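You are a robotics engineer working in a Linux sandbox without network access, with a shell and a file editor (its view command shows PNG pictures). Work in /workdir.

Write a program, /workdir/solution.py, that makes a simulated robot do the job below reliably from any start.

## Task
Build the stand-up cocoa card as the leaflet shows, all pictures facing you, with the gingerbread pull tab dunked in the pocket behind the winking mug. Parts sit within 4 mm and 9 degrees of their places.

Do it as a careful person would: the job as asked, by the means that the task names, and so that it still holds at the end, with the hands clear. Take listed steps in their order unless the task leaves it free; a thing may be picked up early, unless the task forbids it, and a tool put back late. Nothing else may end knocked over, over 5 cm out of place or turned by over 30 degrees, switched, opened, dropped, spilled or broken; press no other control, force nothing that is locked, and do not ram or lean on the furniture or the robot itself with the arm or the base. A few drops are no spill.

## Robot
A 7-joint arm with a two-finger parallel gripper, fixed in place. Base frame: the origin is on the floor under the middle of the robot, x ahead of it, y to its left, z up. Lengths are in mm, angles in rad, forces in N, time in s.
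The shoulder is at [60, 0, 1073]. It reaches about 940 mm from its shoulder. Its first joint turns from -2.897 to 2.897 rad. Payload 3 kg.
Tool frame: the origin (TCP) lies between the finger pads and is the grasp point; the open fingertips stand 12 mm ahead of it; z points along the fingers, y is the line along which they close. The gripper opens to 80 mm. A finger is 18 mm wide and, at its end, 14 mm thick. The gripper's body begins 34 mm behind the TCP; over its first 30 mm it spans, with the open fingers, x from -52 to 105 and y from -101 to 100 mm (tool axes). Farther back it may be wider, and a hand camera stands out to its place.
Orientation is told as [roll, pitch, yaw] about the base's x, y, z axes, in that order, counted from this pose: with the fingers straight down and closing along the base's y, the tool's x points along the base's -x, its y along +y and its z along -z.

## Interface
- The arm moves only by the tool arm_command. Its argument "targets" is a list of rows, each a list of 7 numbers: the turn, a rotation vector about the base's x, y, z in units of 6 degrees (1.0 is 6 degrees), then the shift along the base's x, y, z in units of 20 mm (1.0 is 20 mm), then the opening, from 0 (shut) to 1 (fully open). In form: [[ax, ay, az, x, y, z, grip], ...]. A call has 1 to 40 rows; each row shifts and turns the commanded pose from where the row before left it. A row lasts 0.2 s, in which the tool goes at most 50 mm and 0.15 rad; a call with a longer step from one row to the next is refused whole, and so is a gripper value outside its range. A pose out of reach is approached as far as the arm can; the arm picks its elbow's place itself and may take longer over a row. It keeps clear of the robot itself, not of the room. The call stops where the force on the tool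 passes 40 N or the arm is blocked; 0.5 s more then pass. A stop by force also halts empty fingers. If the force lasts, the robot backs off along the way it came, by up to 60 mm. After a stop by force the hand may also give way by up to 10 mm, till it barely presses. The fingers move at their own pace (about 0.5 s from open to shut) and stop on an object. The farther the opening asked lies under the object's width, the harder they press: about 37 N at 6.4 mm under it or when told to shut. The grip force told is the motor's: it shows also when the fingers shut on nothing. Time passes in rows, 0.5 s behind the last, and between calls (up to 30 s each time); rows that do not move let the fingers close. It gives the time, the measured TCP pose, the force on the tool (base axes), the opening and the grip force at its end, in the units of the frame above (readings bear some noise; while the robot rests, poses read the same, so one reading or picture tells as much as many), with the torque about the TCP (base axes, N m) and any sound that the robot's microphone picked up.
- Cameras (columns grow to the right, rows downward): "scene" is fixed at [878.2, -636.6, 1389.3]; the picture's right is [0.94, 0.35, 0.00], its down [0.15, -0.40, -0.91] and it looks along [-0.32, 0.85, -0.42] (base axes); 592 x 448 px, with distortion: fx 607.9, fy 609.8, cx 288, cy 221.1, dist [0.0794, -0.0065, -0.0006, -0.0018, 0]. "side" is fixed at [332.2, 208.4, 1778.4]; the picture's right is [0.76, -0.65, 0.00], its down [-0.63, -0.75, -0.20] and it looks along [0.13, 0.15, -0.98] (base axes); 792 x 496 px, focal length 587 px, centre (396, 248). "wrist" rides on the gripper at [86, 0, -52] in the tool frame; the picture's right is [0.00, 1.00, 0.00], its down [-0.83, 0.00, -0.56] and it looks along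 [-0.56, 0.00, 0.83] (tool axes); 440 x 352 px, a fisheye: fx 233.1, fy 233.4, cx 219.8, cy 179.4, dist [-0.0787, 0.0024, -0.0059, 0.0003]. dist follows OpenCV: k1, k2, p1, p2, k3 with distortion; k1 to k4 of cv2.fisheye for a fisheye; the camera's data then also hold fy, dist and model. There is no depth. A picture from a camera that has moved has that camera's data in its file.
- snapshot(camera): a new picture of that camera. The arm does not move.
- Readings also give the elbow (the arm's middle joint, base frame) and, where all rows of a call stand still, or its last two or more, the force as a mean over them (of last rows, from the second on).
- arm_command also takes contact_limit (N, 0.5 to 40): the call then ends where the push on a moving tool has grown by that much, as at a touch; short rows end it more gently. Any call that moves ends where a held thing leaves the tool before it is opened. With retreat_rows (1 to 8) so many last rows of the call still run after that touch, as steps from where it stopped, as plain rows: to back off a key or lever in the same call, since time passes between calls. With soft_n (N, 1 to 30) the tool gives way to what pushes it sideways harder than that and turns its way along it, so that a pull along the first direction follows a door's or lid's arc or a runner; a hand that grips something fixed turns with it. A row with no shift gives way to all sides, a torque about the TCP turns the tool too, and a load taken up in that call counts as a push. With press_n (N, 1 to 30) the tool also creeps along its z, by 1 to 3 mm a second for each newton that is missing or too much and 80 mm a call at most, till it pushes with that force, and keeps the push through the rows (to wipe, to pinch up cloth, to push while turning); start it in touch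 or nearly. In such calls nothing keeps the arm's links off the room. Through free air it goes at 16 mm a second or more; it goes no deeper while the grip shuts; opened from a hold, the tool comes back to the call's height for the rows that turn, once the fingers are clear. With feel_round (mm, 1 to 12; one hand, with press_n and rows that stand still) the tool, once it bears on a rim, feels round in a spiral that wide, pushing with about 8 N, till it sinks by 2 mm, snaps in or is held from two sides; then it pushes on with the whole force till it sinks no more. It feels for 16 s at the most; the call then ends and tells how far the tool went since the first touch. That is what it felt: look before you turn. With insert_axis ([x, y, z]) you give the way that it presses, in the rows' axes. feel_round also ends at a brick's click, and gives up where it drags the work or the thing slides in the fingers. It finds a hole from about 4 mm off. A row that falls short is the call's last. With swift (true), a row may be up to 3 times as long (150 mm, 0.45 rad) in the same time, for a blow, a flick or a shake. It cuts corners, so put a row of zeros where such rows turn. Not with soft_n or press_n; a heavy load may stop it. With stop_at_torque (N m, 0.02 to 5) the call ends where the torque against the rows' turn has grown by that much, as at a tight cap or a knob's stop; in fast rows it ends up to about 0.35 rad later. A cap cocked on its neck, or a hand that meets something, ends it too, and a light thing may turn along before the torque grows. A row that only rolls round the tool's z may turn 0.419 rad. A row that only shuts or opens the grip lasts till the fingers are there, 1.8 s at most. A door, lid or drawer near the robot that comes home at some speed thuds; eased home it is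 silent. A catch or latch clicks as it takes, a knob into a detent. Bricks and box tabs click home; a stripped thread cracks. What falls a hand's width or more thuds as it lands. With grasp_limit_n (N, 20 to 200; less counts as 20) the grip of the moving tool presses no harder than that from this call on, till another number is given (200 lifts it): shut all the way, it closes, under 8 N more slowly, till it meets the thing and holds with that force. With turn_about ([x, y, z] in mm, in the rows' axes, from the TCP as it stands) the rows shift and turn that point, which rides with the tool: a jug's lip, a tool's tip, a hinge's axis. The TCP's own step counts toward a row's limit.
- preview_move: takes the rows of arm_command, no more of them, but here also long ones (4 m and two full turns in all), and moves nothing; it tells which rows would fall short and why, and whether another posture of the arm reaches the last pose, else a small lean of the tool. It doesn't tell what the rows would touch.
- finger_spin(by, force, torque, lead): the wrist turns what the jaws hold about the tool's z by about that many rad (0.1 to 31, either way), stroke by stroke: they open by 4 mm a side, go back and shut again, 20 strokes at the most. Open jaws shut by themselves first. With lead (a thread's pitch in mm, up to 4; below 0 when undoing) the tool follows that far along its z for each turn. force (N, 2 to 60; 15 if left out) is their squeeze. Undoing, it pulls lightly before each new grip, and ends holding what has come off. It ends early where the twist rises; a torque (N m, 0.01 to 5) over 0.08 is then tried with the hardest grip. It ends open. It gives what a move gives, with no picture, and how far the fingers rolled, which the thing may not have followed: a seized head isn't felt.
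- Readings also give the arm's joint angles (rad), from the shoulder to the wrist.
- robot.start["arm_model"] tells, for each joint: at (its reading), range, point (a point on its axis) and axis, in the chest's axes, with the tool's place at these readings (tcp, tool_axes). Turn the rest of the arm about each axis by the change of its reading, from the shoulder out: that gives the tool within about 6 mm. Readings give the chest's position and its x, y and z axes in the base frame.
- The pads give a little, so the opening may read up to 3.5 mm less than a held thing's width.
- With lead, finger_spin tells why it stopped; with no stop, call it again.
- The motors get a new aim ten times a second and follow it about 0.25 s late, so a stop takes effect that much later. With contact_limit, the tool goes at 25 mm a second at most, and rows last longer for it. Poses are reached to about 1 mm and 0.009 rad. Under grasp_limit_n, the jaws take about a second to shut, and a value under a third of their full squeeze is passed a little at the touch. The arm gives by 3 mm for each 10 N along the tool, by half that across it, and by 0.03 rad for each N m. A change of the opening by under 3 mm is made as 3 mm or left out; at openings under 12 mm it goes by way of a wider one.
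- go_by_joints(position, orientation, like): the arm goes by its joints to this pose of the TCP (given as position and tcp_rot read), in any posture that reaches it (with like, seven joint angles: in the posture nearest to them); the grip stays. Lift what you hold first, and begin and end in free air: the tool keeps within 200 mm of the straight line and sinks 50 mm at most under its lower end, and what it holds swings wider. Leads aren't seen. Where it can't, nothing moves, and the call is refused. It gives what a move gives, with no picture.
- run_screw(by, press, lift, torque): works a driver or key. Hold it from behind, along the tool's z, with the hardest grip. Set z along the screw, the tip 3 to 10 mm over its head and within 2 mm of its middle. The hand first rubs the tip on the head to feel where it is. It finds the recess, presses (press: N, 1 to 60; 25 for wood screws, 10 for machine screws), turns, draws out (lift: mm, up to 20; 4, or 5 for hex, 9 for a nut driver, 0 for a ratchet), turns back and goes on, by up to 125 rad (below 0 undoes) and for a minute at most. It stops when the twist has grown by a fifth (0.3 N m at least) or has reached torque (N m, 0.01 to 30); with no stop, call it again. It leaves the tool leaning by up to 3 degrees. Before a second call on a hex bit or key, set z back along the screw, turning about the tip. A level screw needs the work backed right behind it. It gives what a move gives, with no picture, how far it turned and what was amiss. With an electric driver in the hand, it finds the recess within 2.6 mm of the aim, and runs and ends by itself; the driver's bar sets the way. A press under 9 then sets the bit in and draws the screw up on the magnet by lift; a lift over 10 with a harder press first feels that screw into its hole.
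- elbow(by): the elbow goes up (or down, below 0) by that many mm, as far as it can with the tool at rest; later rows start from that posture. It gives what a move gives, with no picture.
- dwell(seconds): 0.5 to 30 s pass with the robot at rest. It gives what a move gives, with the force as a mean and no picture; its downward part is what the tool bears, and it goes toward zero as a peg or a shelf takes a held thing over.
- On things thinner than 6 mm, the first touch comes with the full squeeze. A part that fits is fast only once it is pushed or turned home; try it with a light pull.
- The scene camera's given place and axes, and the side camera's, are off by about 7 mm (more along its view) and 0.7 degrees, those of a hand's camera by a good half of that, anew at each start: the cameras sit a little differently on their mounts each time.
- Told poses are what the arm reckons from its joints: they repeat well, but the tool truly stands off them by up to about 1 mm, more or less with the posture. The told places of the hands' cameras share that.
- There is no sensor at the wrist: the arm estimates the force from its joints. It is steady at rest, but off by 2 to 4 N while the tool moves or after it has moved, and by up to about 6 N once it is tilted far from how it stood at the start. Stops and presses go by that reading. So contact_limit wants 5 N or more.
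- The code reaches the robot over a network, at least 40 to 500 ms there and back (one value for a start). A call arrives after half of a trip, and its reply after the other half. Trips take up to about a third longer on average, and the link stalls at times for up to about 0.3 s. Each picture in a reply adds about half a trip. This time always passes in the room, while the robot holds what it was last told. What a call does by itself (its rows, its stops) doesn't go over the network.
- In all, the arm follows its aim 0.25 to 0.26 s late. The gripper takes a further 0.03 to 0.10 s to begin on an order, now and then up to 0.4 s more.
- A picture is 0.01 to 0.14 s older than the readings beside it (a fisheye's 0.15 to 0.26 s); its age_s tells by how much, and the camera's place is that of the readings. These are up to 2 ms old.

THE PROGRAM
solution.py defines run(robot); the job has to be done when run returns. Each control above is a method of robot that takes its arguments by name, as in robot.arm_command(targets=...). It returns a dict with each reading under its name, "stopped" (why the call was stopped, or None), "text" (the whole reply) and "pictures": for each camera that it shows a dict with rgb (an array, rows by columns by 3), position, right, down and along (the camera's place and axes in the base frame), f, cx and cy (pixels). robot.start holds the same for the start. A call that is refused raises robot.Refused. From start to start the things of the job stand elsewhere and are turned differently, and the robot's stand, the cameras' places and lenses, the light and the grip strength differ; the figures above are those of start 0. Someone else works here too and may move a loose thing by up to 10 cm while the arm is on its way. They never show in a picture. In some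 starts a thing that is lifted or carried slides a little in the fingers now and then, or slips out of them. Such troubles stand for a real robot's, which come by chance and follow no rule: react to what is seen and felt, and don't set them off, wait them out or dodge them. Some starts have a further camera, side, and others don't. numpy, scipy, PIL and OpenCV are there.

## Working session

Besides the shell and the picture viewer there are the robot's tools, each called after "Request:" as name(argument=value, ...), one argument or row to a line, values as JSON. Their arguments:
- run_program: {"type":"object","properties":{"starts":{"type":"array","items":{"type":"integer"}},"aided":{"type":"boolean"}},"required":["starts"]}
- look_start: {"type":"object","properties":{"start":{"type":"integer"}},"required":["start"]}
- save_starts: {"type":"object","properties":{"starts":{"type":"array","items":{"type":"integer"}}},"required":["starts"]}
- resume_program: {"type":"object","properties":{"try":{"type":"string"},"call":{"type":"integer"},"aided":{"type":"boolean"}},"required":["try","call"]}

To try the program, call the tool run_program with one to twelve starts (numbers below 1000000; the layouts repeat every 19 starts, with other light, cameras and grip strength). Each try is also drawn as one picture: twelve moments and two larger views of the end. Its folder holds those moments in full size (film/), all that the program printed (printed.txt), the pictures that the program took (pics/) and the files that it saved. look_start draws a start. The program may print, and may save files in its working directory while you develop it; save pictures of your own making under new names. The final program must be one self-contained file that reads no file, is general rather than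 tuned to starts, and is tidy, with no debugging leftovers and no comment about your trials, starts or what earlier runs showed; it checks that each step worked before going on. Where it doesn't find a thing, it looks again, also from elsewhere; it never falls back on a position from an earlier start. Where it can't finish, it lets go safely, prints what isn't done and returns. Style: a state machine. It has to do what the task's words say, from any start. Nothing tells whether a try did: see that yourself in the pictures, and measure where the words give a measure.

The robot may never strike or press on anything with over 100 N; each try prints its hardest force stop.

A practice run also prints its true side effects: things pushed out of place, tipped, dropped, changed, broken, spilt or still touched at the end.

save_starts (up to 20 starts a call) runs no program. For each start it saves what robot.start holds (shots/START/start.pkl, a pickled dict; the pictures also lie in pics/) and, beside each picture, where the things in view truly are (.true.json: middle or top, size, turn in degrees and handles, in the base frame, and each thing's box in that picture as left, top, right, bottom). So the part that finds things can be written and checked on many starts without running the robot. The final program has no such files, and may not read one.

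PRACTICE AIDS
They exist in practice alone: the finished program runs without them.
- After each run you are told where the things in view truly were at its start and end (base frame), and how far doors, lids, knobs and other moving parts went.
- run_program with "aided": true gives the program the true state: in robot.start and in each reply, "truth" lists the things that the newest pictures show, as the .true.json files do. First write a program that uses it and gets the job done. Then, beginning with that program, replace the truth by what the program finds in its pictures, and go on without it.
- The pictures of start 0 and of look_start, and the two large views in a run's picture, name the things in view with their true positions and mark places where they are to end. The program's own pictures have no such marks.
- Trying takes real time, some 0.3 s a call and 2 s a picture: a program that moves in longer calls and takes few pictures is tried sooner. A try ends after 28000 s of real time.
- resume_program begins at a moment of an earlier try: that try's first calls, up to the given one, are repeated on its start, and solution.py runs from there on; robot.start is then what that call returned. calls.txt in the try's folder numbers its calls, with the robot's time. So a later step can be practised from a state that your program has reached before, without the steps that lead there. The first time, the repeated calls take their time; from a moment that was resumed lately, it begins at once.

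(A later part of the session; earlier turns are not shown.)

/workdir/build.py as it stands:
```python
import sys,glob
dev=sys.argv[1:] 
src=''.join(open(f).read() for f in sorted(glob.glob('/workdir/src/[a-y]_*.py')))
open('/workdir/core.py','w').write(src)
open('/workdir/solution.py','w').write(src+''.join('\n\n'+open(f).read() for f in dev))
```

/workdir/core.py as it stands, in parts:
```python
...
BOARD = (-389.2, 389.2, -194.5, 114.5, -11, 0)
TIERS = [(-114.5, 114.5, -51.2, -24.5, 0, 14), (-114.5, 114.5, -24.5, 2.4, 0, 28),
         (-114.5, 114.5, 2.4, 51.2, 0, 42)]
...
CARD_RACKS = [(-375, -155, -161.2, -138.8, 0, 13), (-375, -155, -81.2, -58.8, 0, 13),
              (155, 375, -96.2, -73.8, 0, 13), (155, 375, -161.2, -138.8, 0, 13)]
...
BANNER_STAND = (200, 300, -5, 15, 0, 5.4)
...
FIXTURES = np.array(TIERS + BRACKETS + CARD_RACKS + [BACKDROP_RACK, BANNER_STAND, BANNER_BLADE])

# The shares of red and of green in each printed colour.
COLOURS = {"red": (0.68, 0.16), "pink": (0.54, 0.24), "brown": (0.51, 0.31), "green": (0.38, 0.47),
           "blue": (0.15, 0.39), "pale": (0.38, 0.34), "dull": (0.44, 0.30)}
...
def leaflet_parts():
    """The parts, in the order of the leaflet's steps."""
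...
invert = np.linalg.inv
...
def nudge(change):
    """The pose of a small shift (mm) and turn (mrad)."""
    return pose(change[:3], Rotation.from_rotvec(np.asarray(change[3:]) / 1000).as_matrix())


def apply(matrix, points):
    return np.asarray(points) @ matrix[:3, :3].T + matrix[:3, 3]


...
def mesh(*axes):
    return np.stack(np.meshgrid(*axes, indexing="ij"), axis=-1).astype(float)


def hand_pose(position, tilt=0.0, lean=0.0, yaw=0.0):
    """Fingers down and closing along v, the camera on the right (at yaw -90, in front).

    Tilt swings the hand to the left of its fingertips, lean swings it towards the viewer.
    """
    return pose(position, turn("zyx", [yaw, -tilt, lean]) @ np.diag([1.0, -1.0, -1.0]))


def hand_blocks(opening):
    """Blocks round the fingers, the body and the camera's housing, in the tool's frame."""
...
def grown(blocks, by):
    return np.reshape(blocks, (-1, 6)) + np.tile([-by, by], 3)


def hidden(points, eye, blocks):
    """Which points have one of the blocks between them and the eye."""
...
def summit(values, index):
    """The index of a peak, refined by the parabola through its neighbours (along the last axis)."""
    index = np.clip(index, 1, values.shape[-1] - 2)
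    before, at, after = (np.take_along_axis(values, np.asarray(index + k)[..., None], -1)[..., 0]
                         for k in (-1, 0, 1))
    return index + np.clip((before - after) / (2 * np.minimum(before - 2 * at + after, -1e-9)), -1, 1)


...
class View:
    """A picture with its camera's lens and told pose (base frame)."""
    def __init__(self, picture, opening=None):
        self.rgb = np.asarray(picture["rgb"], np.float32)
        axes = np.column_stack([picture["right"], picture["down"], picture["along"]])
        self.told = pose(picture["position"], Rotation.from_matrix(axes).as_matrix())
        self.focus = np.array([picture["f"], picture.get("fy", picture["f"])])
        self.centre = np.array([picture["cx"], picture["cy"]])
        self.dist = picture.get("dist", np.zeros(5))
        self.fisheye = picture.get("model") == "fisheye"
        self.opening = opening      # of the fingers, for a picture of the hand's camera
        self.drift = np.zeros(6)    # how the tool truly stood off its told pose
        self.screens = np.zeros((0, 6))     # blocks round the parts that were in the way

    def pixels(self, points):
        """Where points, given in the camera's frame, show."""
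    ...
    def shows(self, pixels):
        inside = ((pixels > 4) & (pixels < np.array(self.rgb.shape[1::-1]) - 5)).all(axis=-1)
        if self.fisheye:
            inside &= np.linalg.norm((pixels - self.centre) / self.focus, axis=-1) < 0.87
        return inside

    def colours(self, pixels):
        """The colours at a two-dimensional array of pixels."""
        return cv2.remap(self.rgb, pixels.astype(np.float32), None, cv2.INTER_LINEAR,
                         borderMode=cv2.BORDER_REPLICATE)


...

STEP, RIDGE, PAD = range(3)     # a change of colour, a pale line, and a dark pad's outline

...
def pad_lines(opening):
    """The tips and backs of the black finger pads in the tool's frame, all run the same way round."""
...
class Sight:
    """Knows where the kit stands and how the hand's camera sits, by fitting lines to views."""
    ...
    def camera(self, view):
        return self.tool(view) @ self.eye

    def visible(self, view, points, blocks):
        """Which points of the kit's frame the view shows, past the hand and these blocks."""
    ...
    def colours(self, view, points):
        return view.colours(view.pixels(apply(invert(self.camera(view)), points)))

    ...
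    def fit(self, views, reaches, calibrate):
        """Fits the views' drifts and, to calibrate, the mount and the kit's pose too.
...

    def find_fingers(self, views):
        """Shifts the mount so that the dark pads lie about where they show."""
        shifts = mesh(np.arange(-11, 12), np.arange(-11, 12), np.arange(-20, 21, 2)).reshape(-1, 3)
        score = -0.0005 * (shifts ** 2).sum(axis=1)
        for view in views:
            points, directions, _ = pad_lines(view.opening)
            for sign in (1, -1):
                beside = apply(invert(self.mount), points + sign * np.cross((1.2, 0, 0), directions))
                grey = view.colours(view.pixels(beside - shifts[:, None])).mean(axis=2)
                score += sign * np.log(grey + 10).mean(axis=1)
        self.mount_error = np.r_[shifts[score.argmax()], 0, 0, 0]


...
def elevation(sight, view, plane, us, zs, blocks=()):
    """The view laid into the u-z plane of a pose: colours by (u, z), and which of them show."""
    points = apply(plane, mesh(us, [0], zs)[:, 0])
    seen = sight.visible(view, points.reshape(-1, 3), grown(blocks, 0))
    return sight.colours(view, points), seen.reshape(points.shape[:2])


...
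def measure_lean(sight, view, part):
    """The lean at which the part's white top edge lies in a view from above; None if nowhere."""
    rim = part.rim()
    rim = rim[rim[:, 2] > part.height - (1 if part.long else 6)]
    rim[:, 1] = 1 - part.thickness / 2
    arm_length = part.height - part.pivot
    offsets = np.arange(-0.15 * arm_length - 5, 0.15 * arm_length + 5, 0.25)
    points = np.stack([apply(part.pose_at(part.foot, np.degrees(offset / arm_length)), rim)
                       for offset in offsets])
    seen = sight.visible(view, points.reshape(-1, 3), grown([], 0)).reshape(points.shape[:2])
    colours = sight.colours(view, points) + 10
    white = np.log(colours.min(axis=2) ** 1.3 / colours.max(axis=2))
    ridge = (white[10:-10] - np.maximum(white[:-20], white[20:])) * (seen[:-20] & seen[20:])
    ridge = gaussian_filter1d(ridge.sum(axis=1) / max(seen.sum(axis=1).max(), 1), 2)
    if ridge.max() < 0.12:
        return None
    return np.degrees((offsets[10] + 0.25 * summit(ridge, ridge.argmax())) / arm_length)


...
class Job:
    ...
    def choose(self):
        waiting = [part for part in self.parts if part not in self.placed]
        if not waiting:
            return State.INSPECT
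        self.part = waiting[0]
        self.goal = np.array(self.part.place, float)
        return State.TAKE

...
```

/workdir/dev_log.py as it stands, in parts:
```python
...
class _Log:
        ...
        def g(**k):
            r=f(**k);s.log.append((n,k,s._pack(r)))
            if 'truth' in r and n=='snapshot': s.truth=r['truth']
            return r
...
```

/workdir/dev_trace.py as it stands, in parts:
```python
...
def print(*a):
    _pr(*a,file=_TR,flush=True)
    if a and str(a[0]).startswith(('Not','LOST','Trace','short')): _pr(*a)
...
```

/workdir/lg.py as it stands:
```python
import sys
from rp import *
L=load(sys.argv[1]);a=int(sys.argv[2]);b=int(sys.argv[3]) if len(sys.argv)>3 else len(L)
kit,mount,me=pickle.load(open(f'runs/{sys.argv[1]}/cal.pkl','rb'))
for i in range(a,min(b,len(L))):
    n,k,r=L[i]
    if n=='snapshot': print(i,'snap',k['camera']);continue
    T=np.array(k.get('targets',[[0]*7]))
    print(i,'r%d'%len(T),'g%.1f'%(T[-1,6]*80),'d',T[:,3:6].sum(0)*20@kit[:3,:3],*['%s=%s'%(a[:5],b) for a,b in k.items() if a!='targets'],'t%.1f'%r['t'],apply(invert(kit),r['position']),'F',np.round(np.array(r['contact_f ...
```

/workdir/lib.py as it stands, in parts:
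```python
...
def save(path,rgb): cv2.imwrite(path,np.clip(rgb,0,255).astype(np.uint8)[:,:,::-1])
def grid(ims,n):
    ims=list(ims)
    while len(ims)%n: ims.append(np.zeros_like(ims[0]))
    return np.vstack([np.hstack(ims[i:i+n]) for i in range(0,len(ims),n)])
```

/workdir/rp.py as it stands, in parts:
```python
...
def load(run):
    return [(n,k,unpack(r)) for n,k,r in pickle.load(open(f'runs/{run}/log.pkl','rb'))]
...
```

View /workdir/runs/010_start11/film.png

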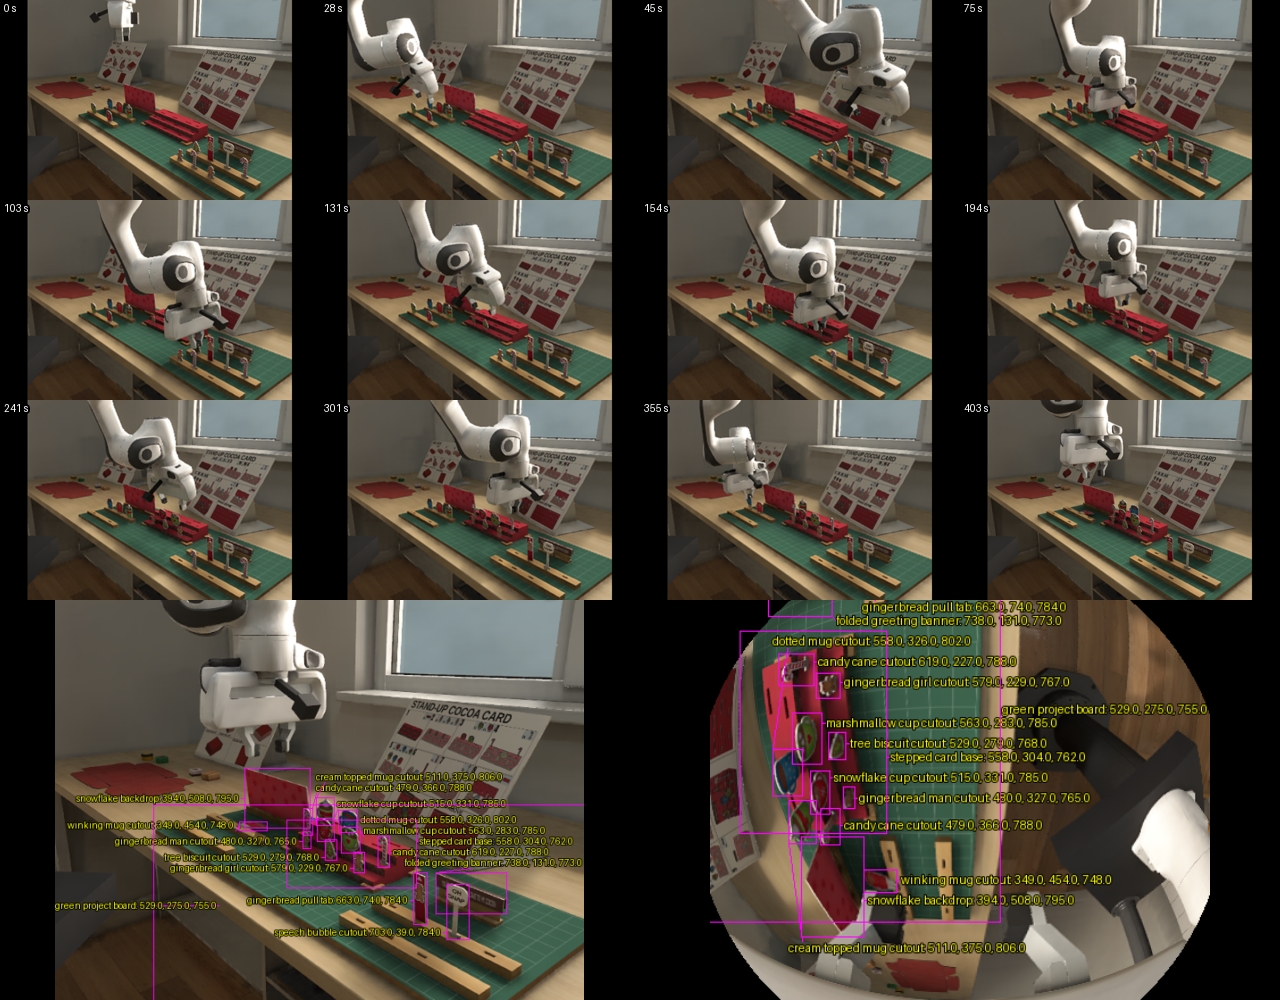

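```bash
cd /workdir && cat > tb.py <<'E'
import sys
from rp import *
for run in sys.argv[1:]:
    L=pickle.load(open(f'runs/{run}/log.pkl','rb'))
    T0=L[0][2]['truth'];out=[]
    for i,(n,k,r) in enumerate(L):
        if n=='snapshot':
            d=[]
            for t in r['truth']:
                m=[np.array(t['centre'])-u['centre'] for u in T0 if u['name']==t['name'] and 'backdrop' not in u['name']]
                m=[x for x in m if np.abs(x).max()<6]
                d+=m
            if d: out.append((i,r.get('t'),np.mean(d,0)@K,len(d)))
    print(run,' '.join('%d:(%.1f,%.1f)'%(i,d[0],d[1]) for i,t,d,n in out))
E
python3 tb.py 010_start9 010_start11 010_start16; for s in 9 11 13 16; do echo == $s; grep -v END runs/010_start$s/trace.txt | tail -2; done; python3 lg.py 010_start11 293
```

```text
010_start9 2:(0.0,0.0) 4:(0.0,0.0) 6:(0.0,0.0) 9:(0.0,0.0) 12:(0.0,0.0) 14:(0.0,0.0) 16:(0.0,0.0) 18:(0.0,0.0) 20:(0.0,0.0) 22:(0.0,0.0) 24:(0.0,0.0) 26:(0.0,0.0) 28:(0.0,0.0) 31:(0.0,0.0) 34:(0.0,0.0) 47:(-0.3,-1.4) 61:(-0.3,-1.4) 64:(-0.3,-1.4) 67:(-0.3,-1.4) 76:(-0.4,-1.4) 87:(-0.4,-1.4) 90:(-0.4,-1.4) 93:(-0.4,-1.4) 105:(-0.4,-1.4) 114:(-0.4,-1.4) 117:(-0.4,-1.4) 120:(-0.4,-1.4) 129:(-0.4,-1.5) 139:(-0.4,-1.5) 142:(-0.4,-1.5) 145:(-0.4,-1.5) 154:(-0.4,-1.6) 163:(-0.4,-1.6) 166:(-0.4,-1.6) 169:(-0.4,-1.6) 180:(-0.4,-1.6) 186:(-0.4,-1.6) 191:(-0.4,-1.6) 201:(-0.4,-1.6) 204:(-0.4,-1.6) 207:(-0.4,-1.6) 219:(-0.5,-1.4) 228:(-0.5,-1.4) 231:(-0.5,-1.4) 234:(-0.5,-1.4) 237:(-0.5,-1.4)
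010_start11 2:(0.0,0.0) 4:(0.0,0.0) 6:(0.0,0.0) 9:(0.0,0.0) 12:(0.0,0.0) 14:(0.0,0.0) 16:(0.0,0.0) 18:(0.0,0.0) 20:(0.0,0.0) 22:(0.0,0.0) 24:(0.0,0.0) 26:(0.0,0.0) 28:(0.0,0.0) 31:(0.0,0.0) 34:(0.0,0.0) 43:(0.0,0.0) 52:(0.0,0.0) 55:(0.0,0.0) 58:(0.0,0.0) 72:(0.0,0.0) 75:(0.0,0.0) 79:(0.0,0.0) 89:(0.0,0.0) 92:(0.0,0.0) 95:(0.0,0.0) 104:(0.0,0.0) 113:(0.1,-0.1) 116:(0.1,-0.1) 119:(0.1,-0.1) 130:(0.1,-0.1) 133:(0.1,-0.1) 137:(0.1,-0.1) 146:(0.1,-0.1) 149:(0.1,-0.1) 152:(0.1,-0.1) 161:(0.1,-0.1) 166:(0.1,-0.1) 170:(0.1,-0.1) 179:(-0.1,-0.1) 182:(-0.1,-0.1) 185:(0.0,-0.2) 193:(-0.1,-0.1) 203:(-0.2,-0.0) 206:(-0.2,-0.0) 209:(-0.2,-0.0) 219:(-0.2,-0.0) 229:(-0.1,-0.1) 232:(-0.1,-0.1) 235:(-0.1,-0.1) 244:(-0.1,-0.1) 257:(-0.1,-0.1) 260:(-0.1,-0.1) 263:(-0.1,-0.1) 271:(-0.1,-0.1) 275:(-0.1,-0.1) 280:(-0.1,-0.1) 289:(-0.1,-0.1) 292:(-0.1,-0.1) 295:(-0.1,-0.1) 304:(-0.6,-1.1)
010_start16 2:(0.0,0.0) 4:(0.0,0.0) 6:(0.0,0.0) 9:(0.0,0.0) 12:(0.0,0.0) 14:(0.0,0.0) 16:(0.0,0.0) 18:(0.0,0.0) 20:(0.0,0.0) 22:(0.0,0.0) 24:(0.0,0.0) 26:(0.0,0.0) 28:(0.0,0.0) 31:(0.0,0.0) 34:(0.0,0.0) 43:(-0.1,-0.5) 52:(-0.1,-0.5) 55:(-0.1,-0.5) 58:(-0.1,-0.5) 67:(0.1,-0.6) 77:(0.1,-0.6) 80:(0.1,-0.6) 83:(0.1,-0.6) 96:(0.1,-0.7) 106:(0.1,-0.7) 109:(0.1,-0.7) 112:(0.1,-0.7) 121:(0.1,-0.7) 125:(0.1,-0.7) 131:(0.1,-0.7) 140:(0.1,-0.7) 143:(0.1,-0.7) 146:(0.1,-0.7) 156:(0.1,-0.8) 165:(0.1,-0.8) 168:(0.1,-0.8) 171:(0.1,-0.8) 183:(0.1,-0.9) 188:(0.1,-0.9) 195:(0.1,-0.9) 199:(0.1,-0.9) 210:(0.1,-0.9) 213:(0.1,-0.9) 216:(0.1,-0.9) 228:(0.2,-0.9) 238:(0.2,-0.9) 241:(0.2,-0.9) 244:(0.2,-0.9) 255:(0.1,-1.3) 265:(0.1,-1.3) 268:(0.1,-1.3) 271:(0.1,-1.3) 280:(0.2,-1.2) 289:(0.2,-1.2) 292:(0.2,-1.2) 295:(0.2,-1.2) 302:(0.5,-2.7)
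== 9
  look #234 t380 agree 0.85 [-183.59  -75.93   90.67] drift [ 1.09 -2.3   0.02] stand true-est [-1.1  -0.68 -0.25] yaw 0 tilt 0
Not done: no grip
== 11
  look #295 t390 agree 0.88 [-258.32  -76.46   82.85] drift [ 1.86 -0.58 -0.31] stand true-est [-0.25  4.27 -0.25] yaw 0 tilt 3
Not done: no grip
== 13
  look #275 t394 agree 0.88 [-256.55  -71.56   83.59] drift [ 1.87 -2.08 -0.17] stand true-est [-1.28  3.83 -0.25] yaw 0 tilt 3
Not done: no grip
== 16
  look #295 t456 agree 0.86 [-260.67  -72.61   83.54] drift [ 0.74 -2.63  0.08] stand true-est [ 0.03  3.47 -0.25] yaw 0 tilt 3
Not done: no grip
293 r15 g21.2 d [-248.56  -77.51    0.  ] t389.4 [-259.96  -76.24  130.3 ] F [ 2.1 -1.8 -1.7] w 21.1 0.0 
294 r3 g21.2 d [  0.     0.   -47.78] t390.5 [-260.18  -77.02   82.5 ] F [ 0.1 -0.  -0.4] w 21.1 0.1 
295 snap wrist
296 r4 g26.3 d [0. 0. 0.] t392.2 [-260.18  -77.02   82.6 ] F [ 0.1 -0.1 -0.4] w 26.0 0.1 
297 r2 g26.3 d [-2.24 -0.03 -0.24] t393.1 [-261.8   -76.53   82.7 ] F [ 0.3 -0.  -0.4] w 26.0 0.1 
298 r2 g26.3 d [-0.31 -0.27 -0.17] t394.1 [-262.51  -77.66   82.7 ] F [ 0.4 -0.2 -0.8] w 26.0 0.1 
299 r2 g26.3 d [ 0.05  0.3  -0.17] t395.0 [-262.37  -77.23   82.2 ] F [ 2.  -0.3 -1. ] w 26.0 0.1 
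300 r5 g26.3 d [ -0.     2.18 -24.9 ] conta=7 t396.6 [-263.    -74.76   57.4 ] F [ 1.2 -0.4 -1.3] w 26.0 0.0 
301 r4 g0.0 d [0. 0. 0.] grasp=30 t398.1 [-262.01  -74.05   58.2 ] F [ 3.3 -0.4  0.9] w 7.8 21.7 
302 r6 g0.0 d [ -0.    -0.   172.77] t400.2 [-262.65  -74.83  230.5 ] F [-0.8 -0.7 -0.8] w 7.8 21.9 
303 r9 g40.0 d [263.06 -95.67   0.  ] t402.5 [   0.39 -170.73  230.1 ] F [ 0.4 -0.3 -2.3] w 39.7 0.1 
304 snap scene
```

```bash
cd /workdir && grep -E "look" runs/010_start11/trace.txt | cut -c1-140 | sed -n '1,40p' | awk '{$1="";print}' | cut -c1-100 | head -40; cat > ov.py <<'E'
import sys
from rp import *
def sight_of(run):
    kit,mount,me=pickle.load(open(f'runs/{run}/cal.pkl','rb'))[:3]
    S=Sight(mount);S.kit=kit;S.mount_error=me;return S
def view_of(L,i):
    w=[r['width'] for n,k,r in L[:i] if 'width' in r][-1]
    return View(L[i][2]['pictures']['wrist'],w)
def draw(S,v,pts_tool=(),pts_kit=(),box=(150,130,290,290),f=5):
    im=cv2.resize(np.clip(v.rgb[box[1]:box[3],box[0]:box[2]],0,255).astype(np.uint8),None,fx=f,fy=f,interpolation=cv2.INTER_CUBIC)
    for P,M,c in ((pts_tool,invert(S.eye),(255,0,255)),(pts_kit,invert(S.camera(v)),(0,255,255))):
        if len(P):
            for p in (v.pixels(apply(M,np.array(P)))-box[:2]+0.5)*f-0.5: cv2.circle(im,(int(round(p[0])),int(round(p[1]))),1,c,-1)
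    return im
if __name__=='__main__':
    ims=[]
    for run,i,name,hz in (('010_start11',271,'dotted mug',45),('010_start13',260,'dotted mug',43)):
        L=load(run);S=sight_of(run);v=view_of(L,i);S.fit([v],(5,3,2),False)
        p=[p for p in leaflet_parts() if p.name==name][0]
        rim=p.rim();rim=rim[rim[:,0]>5]
        T=apply(invert(hand_pose((1,0,hz))),rim)
        ims.append(draw(S,v,np.vstack([T,pad_lines(v.opening)[0]]),np.vstack([S.lines[0],[(u,16+d,42) for u in range(-22,0,2) for d in (-1.5,1.5)]])))
    save('v/a.png',np.hstack(ims))
E
python3 ov.py
```

```text
 #9 t23 agree 0.78 [-259.29 -44.85 149.2 ] drift [-0.47 -0.48 0.8 ]
 #12 t26 agree 0.62 [-319.06 -163.81 111.28] drift [-0.81 -0.55 0.51]
 #14 t28 agree 0.69 [-209.28 -165.35 111.04] drift [-0.09 -0.44 0.66]
 #16 t29 agree 0.59 [-319.58 -84.17 111.75] drift [-0.53 -0.56 0.25]
 #18 t31 agree 0.66 [-209.63 -85.12 111.03] drift [-0.11 -0.55 0.78]
 #20 t34 agree 0.77 [ 210.52 -100.37 110.87] drift [0.56 0.27 0.46]
 #22 t36 agree 0.72 [ 319.73 -100.6 110.95] drift [0.6 0.88 0.67]
 #24 t38 agree 0.74 [ 210.41 -166.08 111.82] drift [0.55 0.25 0.09]
 #26 t40 agree 0.74 [ 320.26 -165.53 110.91] drift [0.69 0.49 0.38]
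 #28 t41 agree 0.71 [249.7 -29.84 110.68] drift [0.93 0.18 0.55]
 #31 t49 agree 0.90 [-274.84 27.11 132.87] drift [ 0.82 0.31 -0.36]
 #34 t59 agree 0.82 [ 289.85 -154.82 64.23] drift [ 0.89 -0.27 0.31] stand true-est [ 0.37 0.12 -0.2
 #43 t71 agree 0.84 [-71.06 -37.08 69.18] drift [ 1.16 -0.49 -0.28] HELD true-est [0.54 0.34 0.03] y
 #52 t81 agree 0.81 [-71.55 -38.35 70.76] drift [ 1.1 -0.22 -0.06] stand true-est [ 0.53 0.55 -0.25]
 #55 t86 agree 0.88 [-72.33 -52.39 94.06] drift [-0.3 -0.32 0.13] stand true-est [ 0.53 0.26 -0.25] 
 #58 t93 agree 0.90 [184.84 -84.48 70.66] drift [ 1.71 -0.43 -0.41] stand true-est [-0.15 -0.53 0.25
 #72 t108 agree 0.83 [ -3.25 -40.98 66.61] drift [ 1.45 -0.37 0.11] HELD true-est [ 0.9 1.23 -3.23] 
 #75 t111 agree 0.74 [ -2.8 -41.1 66.13] drift [ 1.38 -0.15 0.28] HELD true-est [ 0.38 1.22 -2.76] y
 #79 t115 agree 0.72 [ -3.85 -39.36 67.06] drift [ 0.87 -0.2 0.34] HELD true-est [ 1.41 1.16 -2.68] 
 #89 t126 agree 0.77 [ -3.36 -38.46 76.94] drift [1.43 0.26 0.36] stand true-est [0.32 0.55 0.25] ya
 #92 t131 agree 0.85 [ -3.34 -52.46 96.7 ] drift [-0.22 -0.01 0.16] stand true-est [0.32 0.36 0.25] 
 #95 t137 agree 0.78 [ 186.39 -149.53 66.31] drift [ 1.52 -0.48 -0.01] stand true-est [-0.1 -0.58 0.
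 #104 t147 agree 0.80 [ 68.97 -37.66 66.69] drift [ 1.33 -0.48 -0.29] HELD true-est [-0.23 0.97 0.67
 #113 t157 agree 0.75 [ 67.04 -38.2 74.13] drift [ 1.16 -0.31 -0.13] stand true-est [-0.17 1.26 0.75
 #116 t162 agree 0.83 [ 68. -51.64 95.06] drift [-0.27 0.07 0.43] stand true-est [-0.17 0.61 0.76] y
 #119 t166 agree 0.83 [-198.61 -148.17 76.36] drift [ 1.4 -0.62 -0.36] stand true-est [-0.08 0.12 0.
 #130 t179 agree 0.73 [-46.22 -10.78 86.91] drift [ 0.83 0.22 -0.1 ] HELD true-est [ 0.64 1.64 -2.6 
 #133 t182 agree 0.74 [-46.37 -11.79 87.33] drift [ 0.96 0.52 -0.33] HELD true-est [ 0.13 1.96 -3.03
 #137 t186 agree 0.69 [-45.64 -10.29 87.1 ] drift [ 1.27 -0.15 1.31] HELD true-est [ 0.04 1.1 -1.79]
 #146 t196 agree 0.76 [-47.03 -11.13 97.24] drift [ 1.08 0.5 -0.03] stand true-est [-0.35 0.42 0.25]
 #149 t200 agree 0.83 [-47.9 -26.28 113.33] drift [-0.32 -0. 0.38] stand true-est [-0.35 0.24 0.25] 
 #152 t205 agree 0.80 [-330.26 -151.74 75.82] drift [ 1.34 0.05 -0.22] stand true-est [0.07 0.12 0.2
 #161 t217 agree 0.76 [ 20.02 -12.27 87.33] drift [1.17 0.29 0.17] HELD true-est [-0.62 1.73 0.44] y
 #166 t222 agree 0.68 [19.77 -9.3 88.03] drift [ 1.48 -0.13 -0.11] HELD true-est [-0.64 1.52 0.75] y
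 #170 t226 agree 0.72 [ 19.63 -10.84 88.51] drift [ 1.21 0.41 -0.1 ] HELD true-est [-0.28 1.67 0.26]
 #179 t237 agree 0.73 [ 18.96 -11.77 95.81] drift [ 1.16 0.7 -0.01] stand true-est [-0.67 1.13 0.25]
 #182 t242 agree 0.80 [ 19.77 -26.41 113.76] drift [-0.19 0.07 0.41] stand true-est [-0.67 0.94 0.25
 #185 t246 agree 0.85 [335.68 -84.87 83.36] drift [ 0.75 -0.25 -0.56] stand true-est [-0.1 -0.53 -0.
 #193 t258 agree 0.73 [-101.52 -14.67 93.91] drift [1.6 0.23 0.17] HELD true-est [-1.16 1.22 1.56] y
 #203 t270 agree 0.74 [-102.65 -11.7 107.19] drift [ 1.39 0.41 -0.32] stand true-est [ 0.33 0.42 -0.
```

View /workdir/v/a.png

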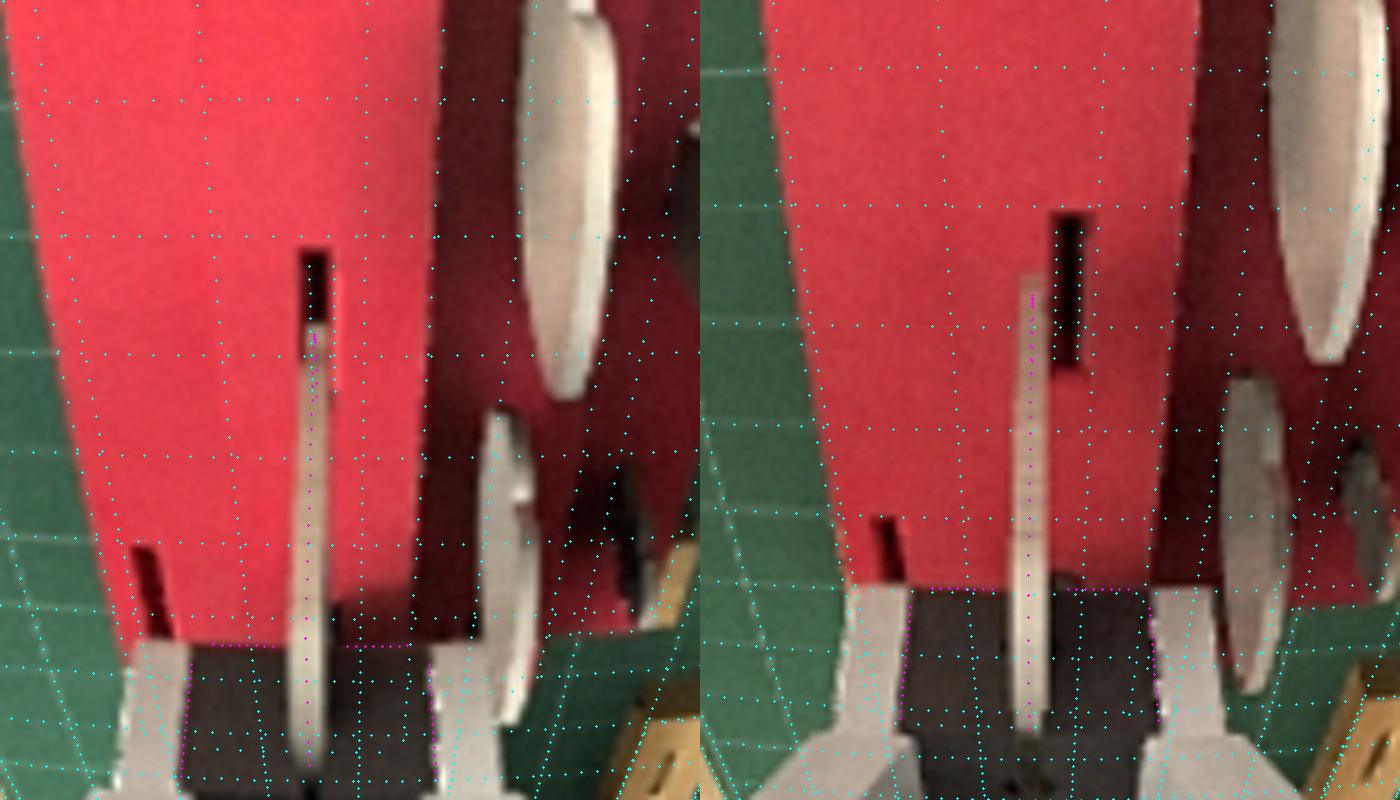

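```bash
cd /workdir && cat > t14.py <<'E'
from ov import *
run='010_start13';L=load(run);S=sight_of(run)
ims=[]
import itertools
def plan(S,v,z,u0,u1,v0,v1,r=0.2):
    P=mesh(np.arange(u0,u1,r),np.arange(v1,v0,-r),[z])[:,:,0].transpose(1,0,2)
    return S.colours(v,P)
parts=leaflet_parts()
res={}
for run in ('010_start13','010_start16','010_start11'):
  L=load(run);S=sight_of(run)
  for i in [i for i,(n,k,r) in enumerate(L) if n=='snapshot' and k['camera']=='wrist'][:24]:
    v=view_of(L,i);S.fit([v],(5,3,2),False);c=S.camera(v)[:3,3]
    for p in parts[:10]+[parts[11]]:
        u,vv,z=p.place
        if np.linalg.norm(c-p.place)<170 and S.visible(v,np.array([[u-14,vv,z],[u+14,vv,z]],float),grown(FIXTURES,-0.5)).all():
            im=plan(S,v,z,u-18,u+18,vv-6,vv+6)[...,0]
            bg=np.median(im);d=np.clip(1-im/bg,0,1);m=d>0.45
            if m.sum()*0.04>25 and m.sum()*0.04<90:
                ys,xs=np.nonzero(m);row=m[int(np.median(ys))];xx=np.nonzero(row)[0]
                res.setdefault(p.name,[]).append((xx.min()*0.2-18,xx.max()*0.2-17.8,6-ys.mean()*0.2,m[:,xx.min()+10:xx.max()-10].sum(0).mean()*0.2))
for k,r in res.items(): print(k,len(r),np.median(r,0))
run='010_start13';L=load(run);S=sight_of(run);v=view_of(L,6);S.fit([v],(5,3,2),False)
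a=np.vstack([plan(S,v,42,-125,125,0,56),plan(S,v,28,-125,125,-25,2),plan(S,v,14,-125,125,-52,-25)])
L=load('010_start11')
b=np.hstack([cv2.resize(L[i][2]['pictures']['wrist']['rgb'][130:290,150:290],(417,477),interpolation=cv2.INTER_CUBIC) for i in (295,263,235)])[:,:1250]
save('v/a.png',np.vstack([a,b]))
E
python3 t14.py
```

```text
gingerbread man 6 [-5.3   7.    1.36  3.09]
tree biscuit 15 [-6.6   6.4   0.81  2.91]
snowflake cup 7 [-8.6   9.4  -0.19  2.1 ]
marshmallow cup 14 [-8.9   9.3  -0.2   2.26]
cream topped mug 6 [-11.4   13.    -0.25   3.36]
dotted mug 13 [-11.8   12.8   -0.38   3.27]
gingerbread girl 10 [-7.2   7.6   0.33  2.82]
right candy cane 10 [-6.2  18.    0.06  1.57]
winking mug 8 [-12.4   12.5   -0.22   3.21]
speech bubble 10 [-7.3  18.   -0.27  1.64]
left candy cane 2 [-18.     8.7    1.52   2.23]
```

View /workdir/v/a.png

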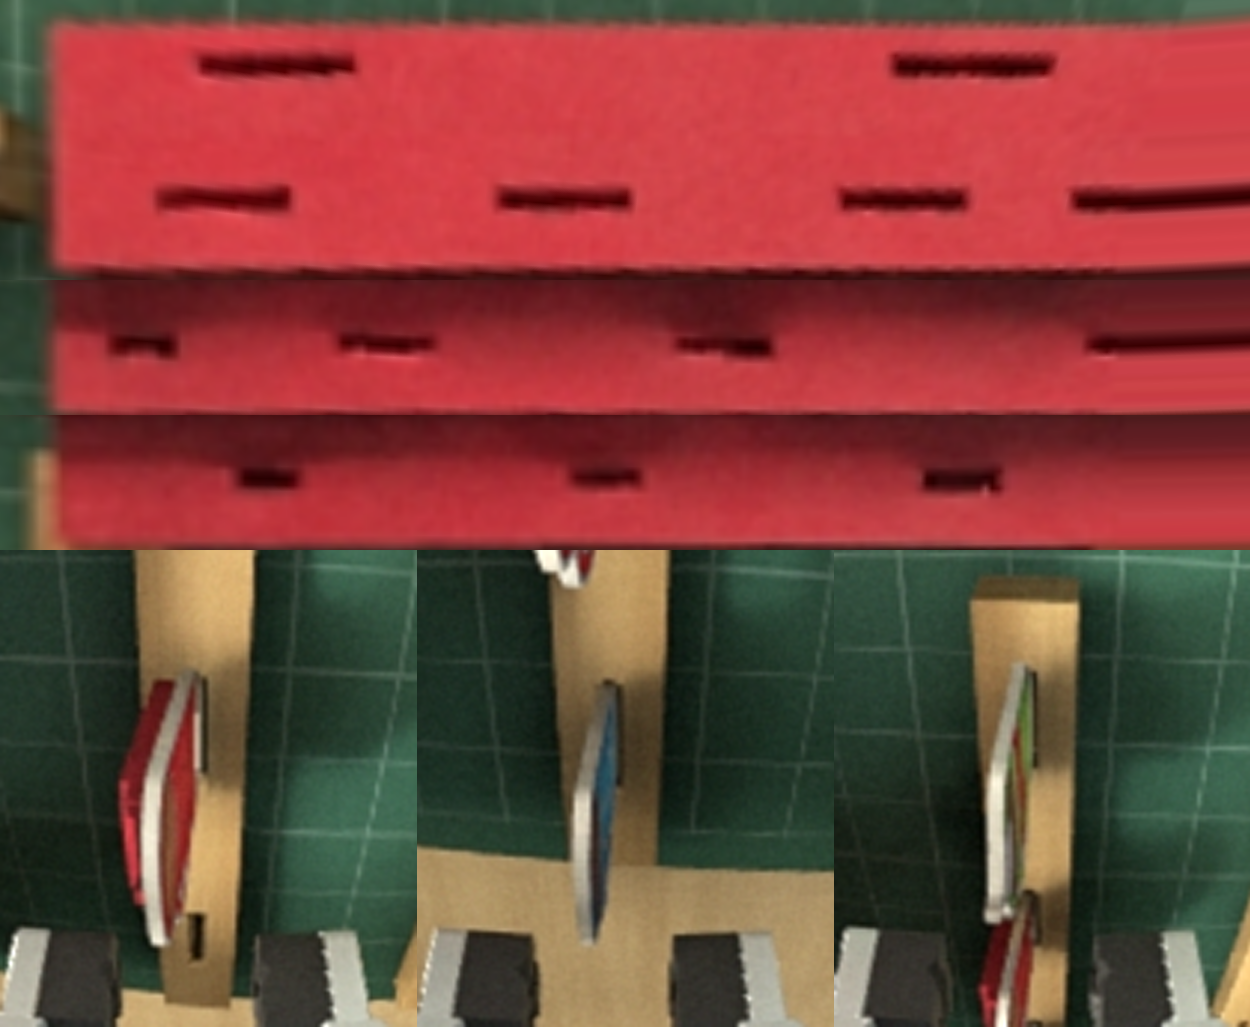

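```bash
cd /workdir && python3 - <<'E'
s=open('src/d_view.py').read()
a=s.index('STEP, RIDGE, PAD = range(3)');b=s.index('    def find_fingers')
new='''STEP, RIDGE, DARK = range(3)    # a change of colour, a pale line, the outline of a dark patch


def line_points(lines, spacing):
    """Points along (start, end, kind) lines, with the line's direction and kind at each."""
    points, directions, kinds = [], [], []
    for start, end, kind in lines:
        way = np.subtract(end, start)
        count = max(int(np.linalg.norm(way) / spacing), 3)
        points.append(np.linspace(start, end, count + 2)[1:-1])
        directions.append(np.tile(way / np.linalg.norm(way), (count, 1)))
        kinds += [kind] * count
    return np.vstack(points), np.vstack(directions), np.array(kinds)


def top_edges(block, kind):
    """The left, front, right and back edge of a block's top."""
    left, right, front, back, _, top = block
    corners = [(left, back, top), (left, front, top), (right, front, top), (right, back, top)]
    return [(start, end, kind) for start, end in zip(corners, corners[1:] + corners[:1])]


def board_lines():
    """The board's ruling, and the top edges of the board and of its racks."""
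    lines = [((u, -190, 0), (u, 110, 0), RIDGE) for u in range(-375, 376, 25)]
    lines += [((-375, v, 0), (375, v, 0), RIDGE) for v in range(-190, 111, 25)]
    for block in [BOARD, BANNER_STAND] + CARD_RACKS:
        lines += top_edges(block, STEP)
    return line_points(lines, 4.5)


def base_lines():
    """The edges of the base's steps and slots."""
    lines = top_edges(TIERS[-1], STEP)
    for block in TIERS[:-1]:
        lines += top_edges(block, STEP)[:3]
    for u, v, z, half in SLOTS:
        lines += top_edges((u - half, u + half, v - 1.5, v + 1.5, z, z), DARK)
    return line_points(lines, 3)


def pad_lines(opening):
    """The tips and backs of the black finger pads in the tool's frame."""
    lines = []
    for side in (1, -1):
        for edge in (((1.5, 9.4), (8, 9.4)), ((9, 8), (9, -5))):
            ends = [(8.2, side * (opening / 2 + y), z) for y, z in edge]
            lines.append((*ends[::side], DARK))
    return line_points(lines, 0.8)


def find_lines(view, points, directions, kinds, reach):
    """Looks up to reach pixels across lines (camera's frame) for where they truly show.

    Gives which were found, their pixels, and the direction across them.
    """
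    pixels = view.pixels(points)
    along = view.pixels(points + directions / 2) - pixels
    along /= np.linalg.norm(along, axis=1, keepdims=True) + 1e-9
    across = along @ np.array([[0.0, 1.0], [-1.0, 0.0]])
    offsets = np.arange(-reach - 4, reach + 4.1, 0.5)
    spots = pixels[:, None] + across[:, None] * offsets[:, None]
    profile = np.mean([view.colours(spots + along[:, None] * k) for k in (-1.5, 0, 1.5)], axis=0)
    grey = profile.mean(axis=2)
    slope = gaussian_filter1d(profile, 1.6, axis=1, order=1)
    strength = np.choose(kinds[:, None], [
        2 * np.linalg.norm(slope, axis=2),
        -24 * gaussian_filter1d(grey, 2.2, axis=1, order=2, mode="nearest", truncate=6),
        -4 * slope.mean(axis=2) * (np.roll(grey, -4, axis=1) < 1.6 * grey.min(axis=1, keepdims=True) + 25)])
    best = np.where(np.abs(offsets) <= reach, strength, -np.inf).argmax(axis=1)
    offset = offsets[0] + 0.5 * summit(strength, best)
    found = (strength[np.arange(len(best)), best] > 5) & (np.abs(offset) <= reach)
    found &= (kinds != RIDGE) | (profile[..., 1] > 1.05 * profile[..., 0]).all(axis=1)
    return found, (pixels + across * offset[:, None])[found], across[found]


# How far a fit may expect each thing to be off, in mm and mrad: the tool at each view (six
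# numbers), the camera on its mount (six), and the kit (u, v, z, turn).
TOOL_DOUBT, SURE = [0.6] * 3 + [1.5] * 3, [0] * 6
CALIBRATING = TOOL_DOUBT + [4, 4, 8, 8, 8, 8] + [50, 50, 50, 50]
FOLLOWING_BOARD = TOOL_DOUBT + SURE + [3, 3, 0, 8]
FOLLOWING_BASE = SURE + SURE + [1, 1, 0, 5]


class Sight:
    """Knows where the kit stands and how the hand's camera sits, by fitting lines to views."""

    def __init__(self, mount):
        self.mount = mount              # the camera's told pose in the tool's frame
        self.mount_error = np.zeros(6)
        self.kit = None                 # the kit's pose in the base frame
        self.board, self.base = board_lines(), base_lines()

    @property
    def eye(self):
        return self.mount @ nudge(self.mount_error)

    def tool(self, view):
        """The tool's true pose at a fitted view, in the kit's frame."""
        return invert(view.kit) @ view.told @ invert(self.mount) @ nudge(view.drift)

    def camera(self, view):
        return self.tool(view) @ self.eye

    def visible(self, view, points, blocks=()):
        """Which points of the kit's frame the view shows, past the hand and these blocks."""
        camera = self.camera(view)
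        seen = view.shows(view.pixels(apply(invert(camera), points)))
        hand = grown(hand_blocks(view.opening)[:-1], 2)
        seen[seen] = ~hidden(apply(invert(self.tool(view)), points[seen]), self.eye[:3, 3], hand)
        seen[seen] = ~hidden(points[seen], camera[:3, 3], grown(blocks, 0))
        return seen

    def colours(self, view, points):
        return view.colours(view.pixels(apply(invert(self.camera(view)), points)))

    def _matches(self, view, lines, reach, with_pads):
        """Lists (points, whether they ride with the tool, pixels found, direction across)."""
        camera = self.camera(view)
        use = np.linalg.norm(lines[0] - camera[:3, 3], axis=1) < max(260, 1.6 * camera[2, 3])
        use[use] = self.visible(view, lines[0][use], np.vstack([grown(FIXTURES, -0.5), view.screens]))
        sets = [([item[use] for item in lines], False, invert(camera))] if use.any() else []
        if with_pads:
            sets.append((pad_lines(view.opening), True, invert(self.eye)))
        matches = []
        for (points, directions, kinds), rides, to_camera in sets:
            found, pixels, across = find_lines(view, apply(to_camera, points),
                                               directions @ to_camera[:3, :3].T, kinds, reach)
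            matches.append((points[found], rides, pixels, across))
        return matches, use.sum()

    def _misses(self, view, matches, change):
        """Pixels by which the matches are missed after a change of (drift, mount, kit)."""
        eye = self.mount @ nudge(self.mount_error + change[6:12])
        kit = view.kit @ nudge([*change[12:15], 0, 0, change[15]])
        camera = invert(kit) @ view.told @ invert(self.mount) @ nudge(view.drift + change[:6]) @ eye
        return np.concatenate([np.zeros(0)] + [
            ((view.pixels(apply(invert(eye if rides else camera), points)) - pixels) * across).sum(axis=1)
            for points, rides, pixels, across in matches])

    def _fit(self, views, lines, reaches, doubt):
        """Fits what is in doubt. Gives the share of the lines in view found where they belong."""
        free, count = np.flatnonzero(doubt), len(views)
        doubts = np.r_[doubt[:6] * count, doubt[6:]] + 1e-6
        moved = np.zeros(4)
        for reach in reaches:
            matches, expected = zip(*(self._matches(view, lines, reach, any(doubt[6:12])) for view in views))
            for _ in range(3):
                state = np.r_[np.ravel([view.drift for view in views]), self.mount_error, moved]
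                normal, pull = np.diag(doubts ** -2), state / doubts ** 2 * (doubts > 1e-3)
                hits = 0
                for k, view in enumerate(views):
                    misses = self._misses(view, matches[k], np.zeros(16))
                    slopes = np.column_stack([(self._misses(view, matches[k], 0.01 * unit) - misses) / 0.01
                                              for unit in np.eye(16)[free]])
                    weights = (1 + (misses / (0.25 * reach)) ** 2) ** -2
                    own = np.r_[6 * k:6 * k + 6, 6 * count:len(state)][free]
                    normal[np.ix_(own, own)] += slopes.T @ (slopes * weights[:, None])
                    pull[own] += slopes.T @ (weights * misses)
                    hits += (np.abs(misses) < 0.7).sum()
                step = -np.linalg.solve(normal, pull)
                self.mount_error, moved = self.mount_error + step[-10:-4], moved + step[-4:]
                for k, view in enumerate(views):
                    view.drift = view.drift + step[6 * k:6 * k + 6]
                    view.kit = view.kit @ nudge([*step[-4:-1], 0, 0, step[-1]])
        return hits / max(sum(expected), 1)

    def calibrate(self, views, reaches):
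        """Fits the mount and the kit's pose to views. Tells whether they agree with them."""
        for view in views:
            view.kit = self.kit
        lines = [np.concatenate(pair) for pair in zip(self.board, self.base)]
        agreement = self._fit(views, lines, reaches, CALIBRATING)
        self.kit = views[0].kit
        return agreement > 0.5

    def follow(self, view, at_base):
        """Fits the kit's pose to a view, and tells whether it's still about where it was.

        The board slides easily and the base has some play on it, so at the base its own edges count.
        """
        view.kit = self.kit
        view.agreement = self._fit([view], self.board, (8, 5, 3, 2), FOLLOWING_BOARD)
        if view.agreement < 0.45:
            return False
        if at_base:
            view.agreement = view.agreement, self._fit([view], self.base, (6, 4, 2), FOLLOWING_BASE)
        self.kit = view.kit
        return True

'''
s=s[:a]+new+s[b:]
s=s.replace("""        self.drift = np.zeros(6)    # how the tool truly stood off its told pose
""","""        self.drift = np.zeros(6)    # how the tool truly stood off its told pose
        self.kit = None             # the kit's pose as this picture shows it
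""")
open('src/d_view.py','w').write(s)
s=open('src/b_kit.py').read()
s=s.replace("""
# The shares of red""","""
# The base's slots: the middle (u, v, z) and half of the length.
SLOTS = [(-72, -38, 14, 6.2), (-4, -38, 14, 6.5), (68, -38, 14, 7.4),
         (-99, -11, 28, 6.2), (-48, -11, 28, 9), (20, -11, 28, 9), (99.4, -11, 28, 6.2),
         (-80, 16, 42, 12.4), (-12, 16, 42, 12.4), (56, 16, 42, 12.4), (97.5, 16, 42, 7),
         (-69.5, 42.5, 42, 15.8), (69.5, 42.5, 42, 15.8)]

# The shares of red""")
open('src/b_kit.py','w').write(s)
s=open('src/e_parts.py').read()
s=s.replace("points.reshape(-1, 3), grown(blocks, 0))","points.reshape(-1, 3), blocks)").replace("points.reshape(-1, 3), grown([], 0))","points.reshape(-1, 3))")
open('src/e_parts.py','w').write(s)
E
python3 build.py; cat > t14.py <<'E'
from ov import *
import core
parts=leaflet_parts()
def plan(S,v,z,u0,u1,v0,v1,r=0.2):
    P=mesh(np.arange(u0,u1+r/2,r),np.arange(v1,v0-r/2,-r),[z])[:,:,0].transpose(1,0,2)
    return S.colours(v,P)
acc={};tier={}
for run in ('010_start13','010_start16','010_start11','010_start9'):
  L=load(run);S=sight_of(run)
  for i in [i for i,(n,k,r) in enumerate(L) if n=='snapshot' and k['camera']=='wrist']:
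    v=view_of(L,i);c=apply(invert(S.kit),v.told[:3,3]);tr=L[i][2]['truth']
    if abs(c[0])>210: continue
    P=[(np.array(t['centre'])-S.kit[:3,3])@S.kit[:3,:3] for t in tr if 'base' not in t['name'] and 'board' not in t['name']]
    v.screens=np.array([(p[0]-25,p[0]+25,p[1]-5,p[1]+5,p[2]-32,p[2]+32) for p in P]+[[0]*6])
    k0=S.kit
    S.follow(v,False);k1=S.kit
    lines=[x[S.base[2]==STEP] for x in S.base]
    ag=S._fit([v],lines,(6,4,2),FOLLOWING_BASE)
    c=S.camera(v)[:3,3]
    for j,(u,vv,z,h) in enumerate(SLOTS):
        if np.linalg.norm(c-(u,vv,z))<165 and abs(c[1]-vv)<0.45*(c[2]-z) and S.visible(v,np.array([[u+d,vv,z] for d in(-h-2,0,h+2)],float),np.vstack([grown(FIXTURES,-0.5),v.screens])).all():
            im=plan(S,v,z,u-20,u+20,vv-6,vv+6);acc.setdefault(j,[]).append(im/np.median(im[...,0])*200)
ims=[]
for j in sorted(acc):
    im=np.median(acc[j],0);g=im[...,0];u,vv,z,h=SLOTS[j]
    pv=g[:,85:116].mean(1);pu=g[26:35].mean(0)
    def ends(p,c):
        lo=p[c-3:c+4].mean();hi=np.median(np.r_[p[c-int(len(p)*.48):c-int(len(p)*.42)],p[c+int(len(p)*.42):c+int(len(p)*.48)],200]);t=(lo+200)/2
        a=c
        while a>0 and p[a]<t:a-=1
        b=c
        while b<len(p)-1 and p[b]<t:b+=1
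        return a+(p[a]-t)/(p[a]-p[a+1]),b-(p[b]-t)/(p[b]-p[b-1])
    a,b=ends(pu,100);c,d=ends(pv,30)
    print(SLOTS[j],len(acc[j]),'u %.2f half %.2f v %.2f w %.2f'%(u-20+(a+b)*.1,(b-a)*.1,vv+6-(c+d)*.1,(d-c)*.2))
    ims.append(im)
save('v/a.png',cv2.resize(grid(ims,4),None,fx=1.5,fy=1.5))
E
python3 t14.py
```

```text
(-4, -38, 14, 6.5) 8 u -3.62 half 6.50 v -37.64 w 3.09
(68, -38, 14, 7.4) 10 u 68.25 half 7.54 v -37.63 w 3.39
(-99, -11, 28, 6.2) 1 u -96.02 half 6.16 v -9.73 w 5.34
(-48, -11, 28, 9) 8 u -47.10 half 9.35 v -11.16 w 2.92
(20, -11, 28, 9) 28 u 20.37 half 9.56 v -10.99 w 2.74
(99.4, -11, 28, 6.2) 28 u 100.13 half 6.57 v -11.05 w 2.87
(-80, 16, 42, 12.4) 15 u -79.50 half 12.71 v 16.21 w 3.80
(-12, 16, 42, 12.4) 29 u -11.99 half 12.60 v 16.22 w 3.64
(56, 16, 42, 12.4) 18 u 56.62 half 12.58 v 16.33 w 3.58
(97.5, 16, 42, 7) 18 u 97.36 half 6.73 v 16.20 w 3.90
(-69.5, 42.5, 42, 15.8) 6 u -69.84 half 15.65 v 43.24 w 3.90
(69.5, 42.5, 42, 15.8) 8 u 69.57 half 15.54 v 43.12 w 3.58
```

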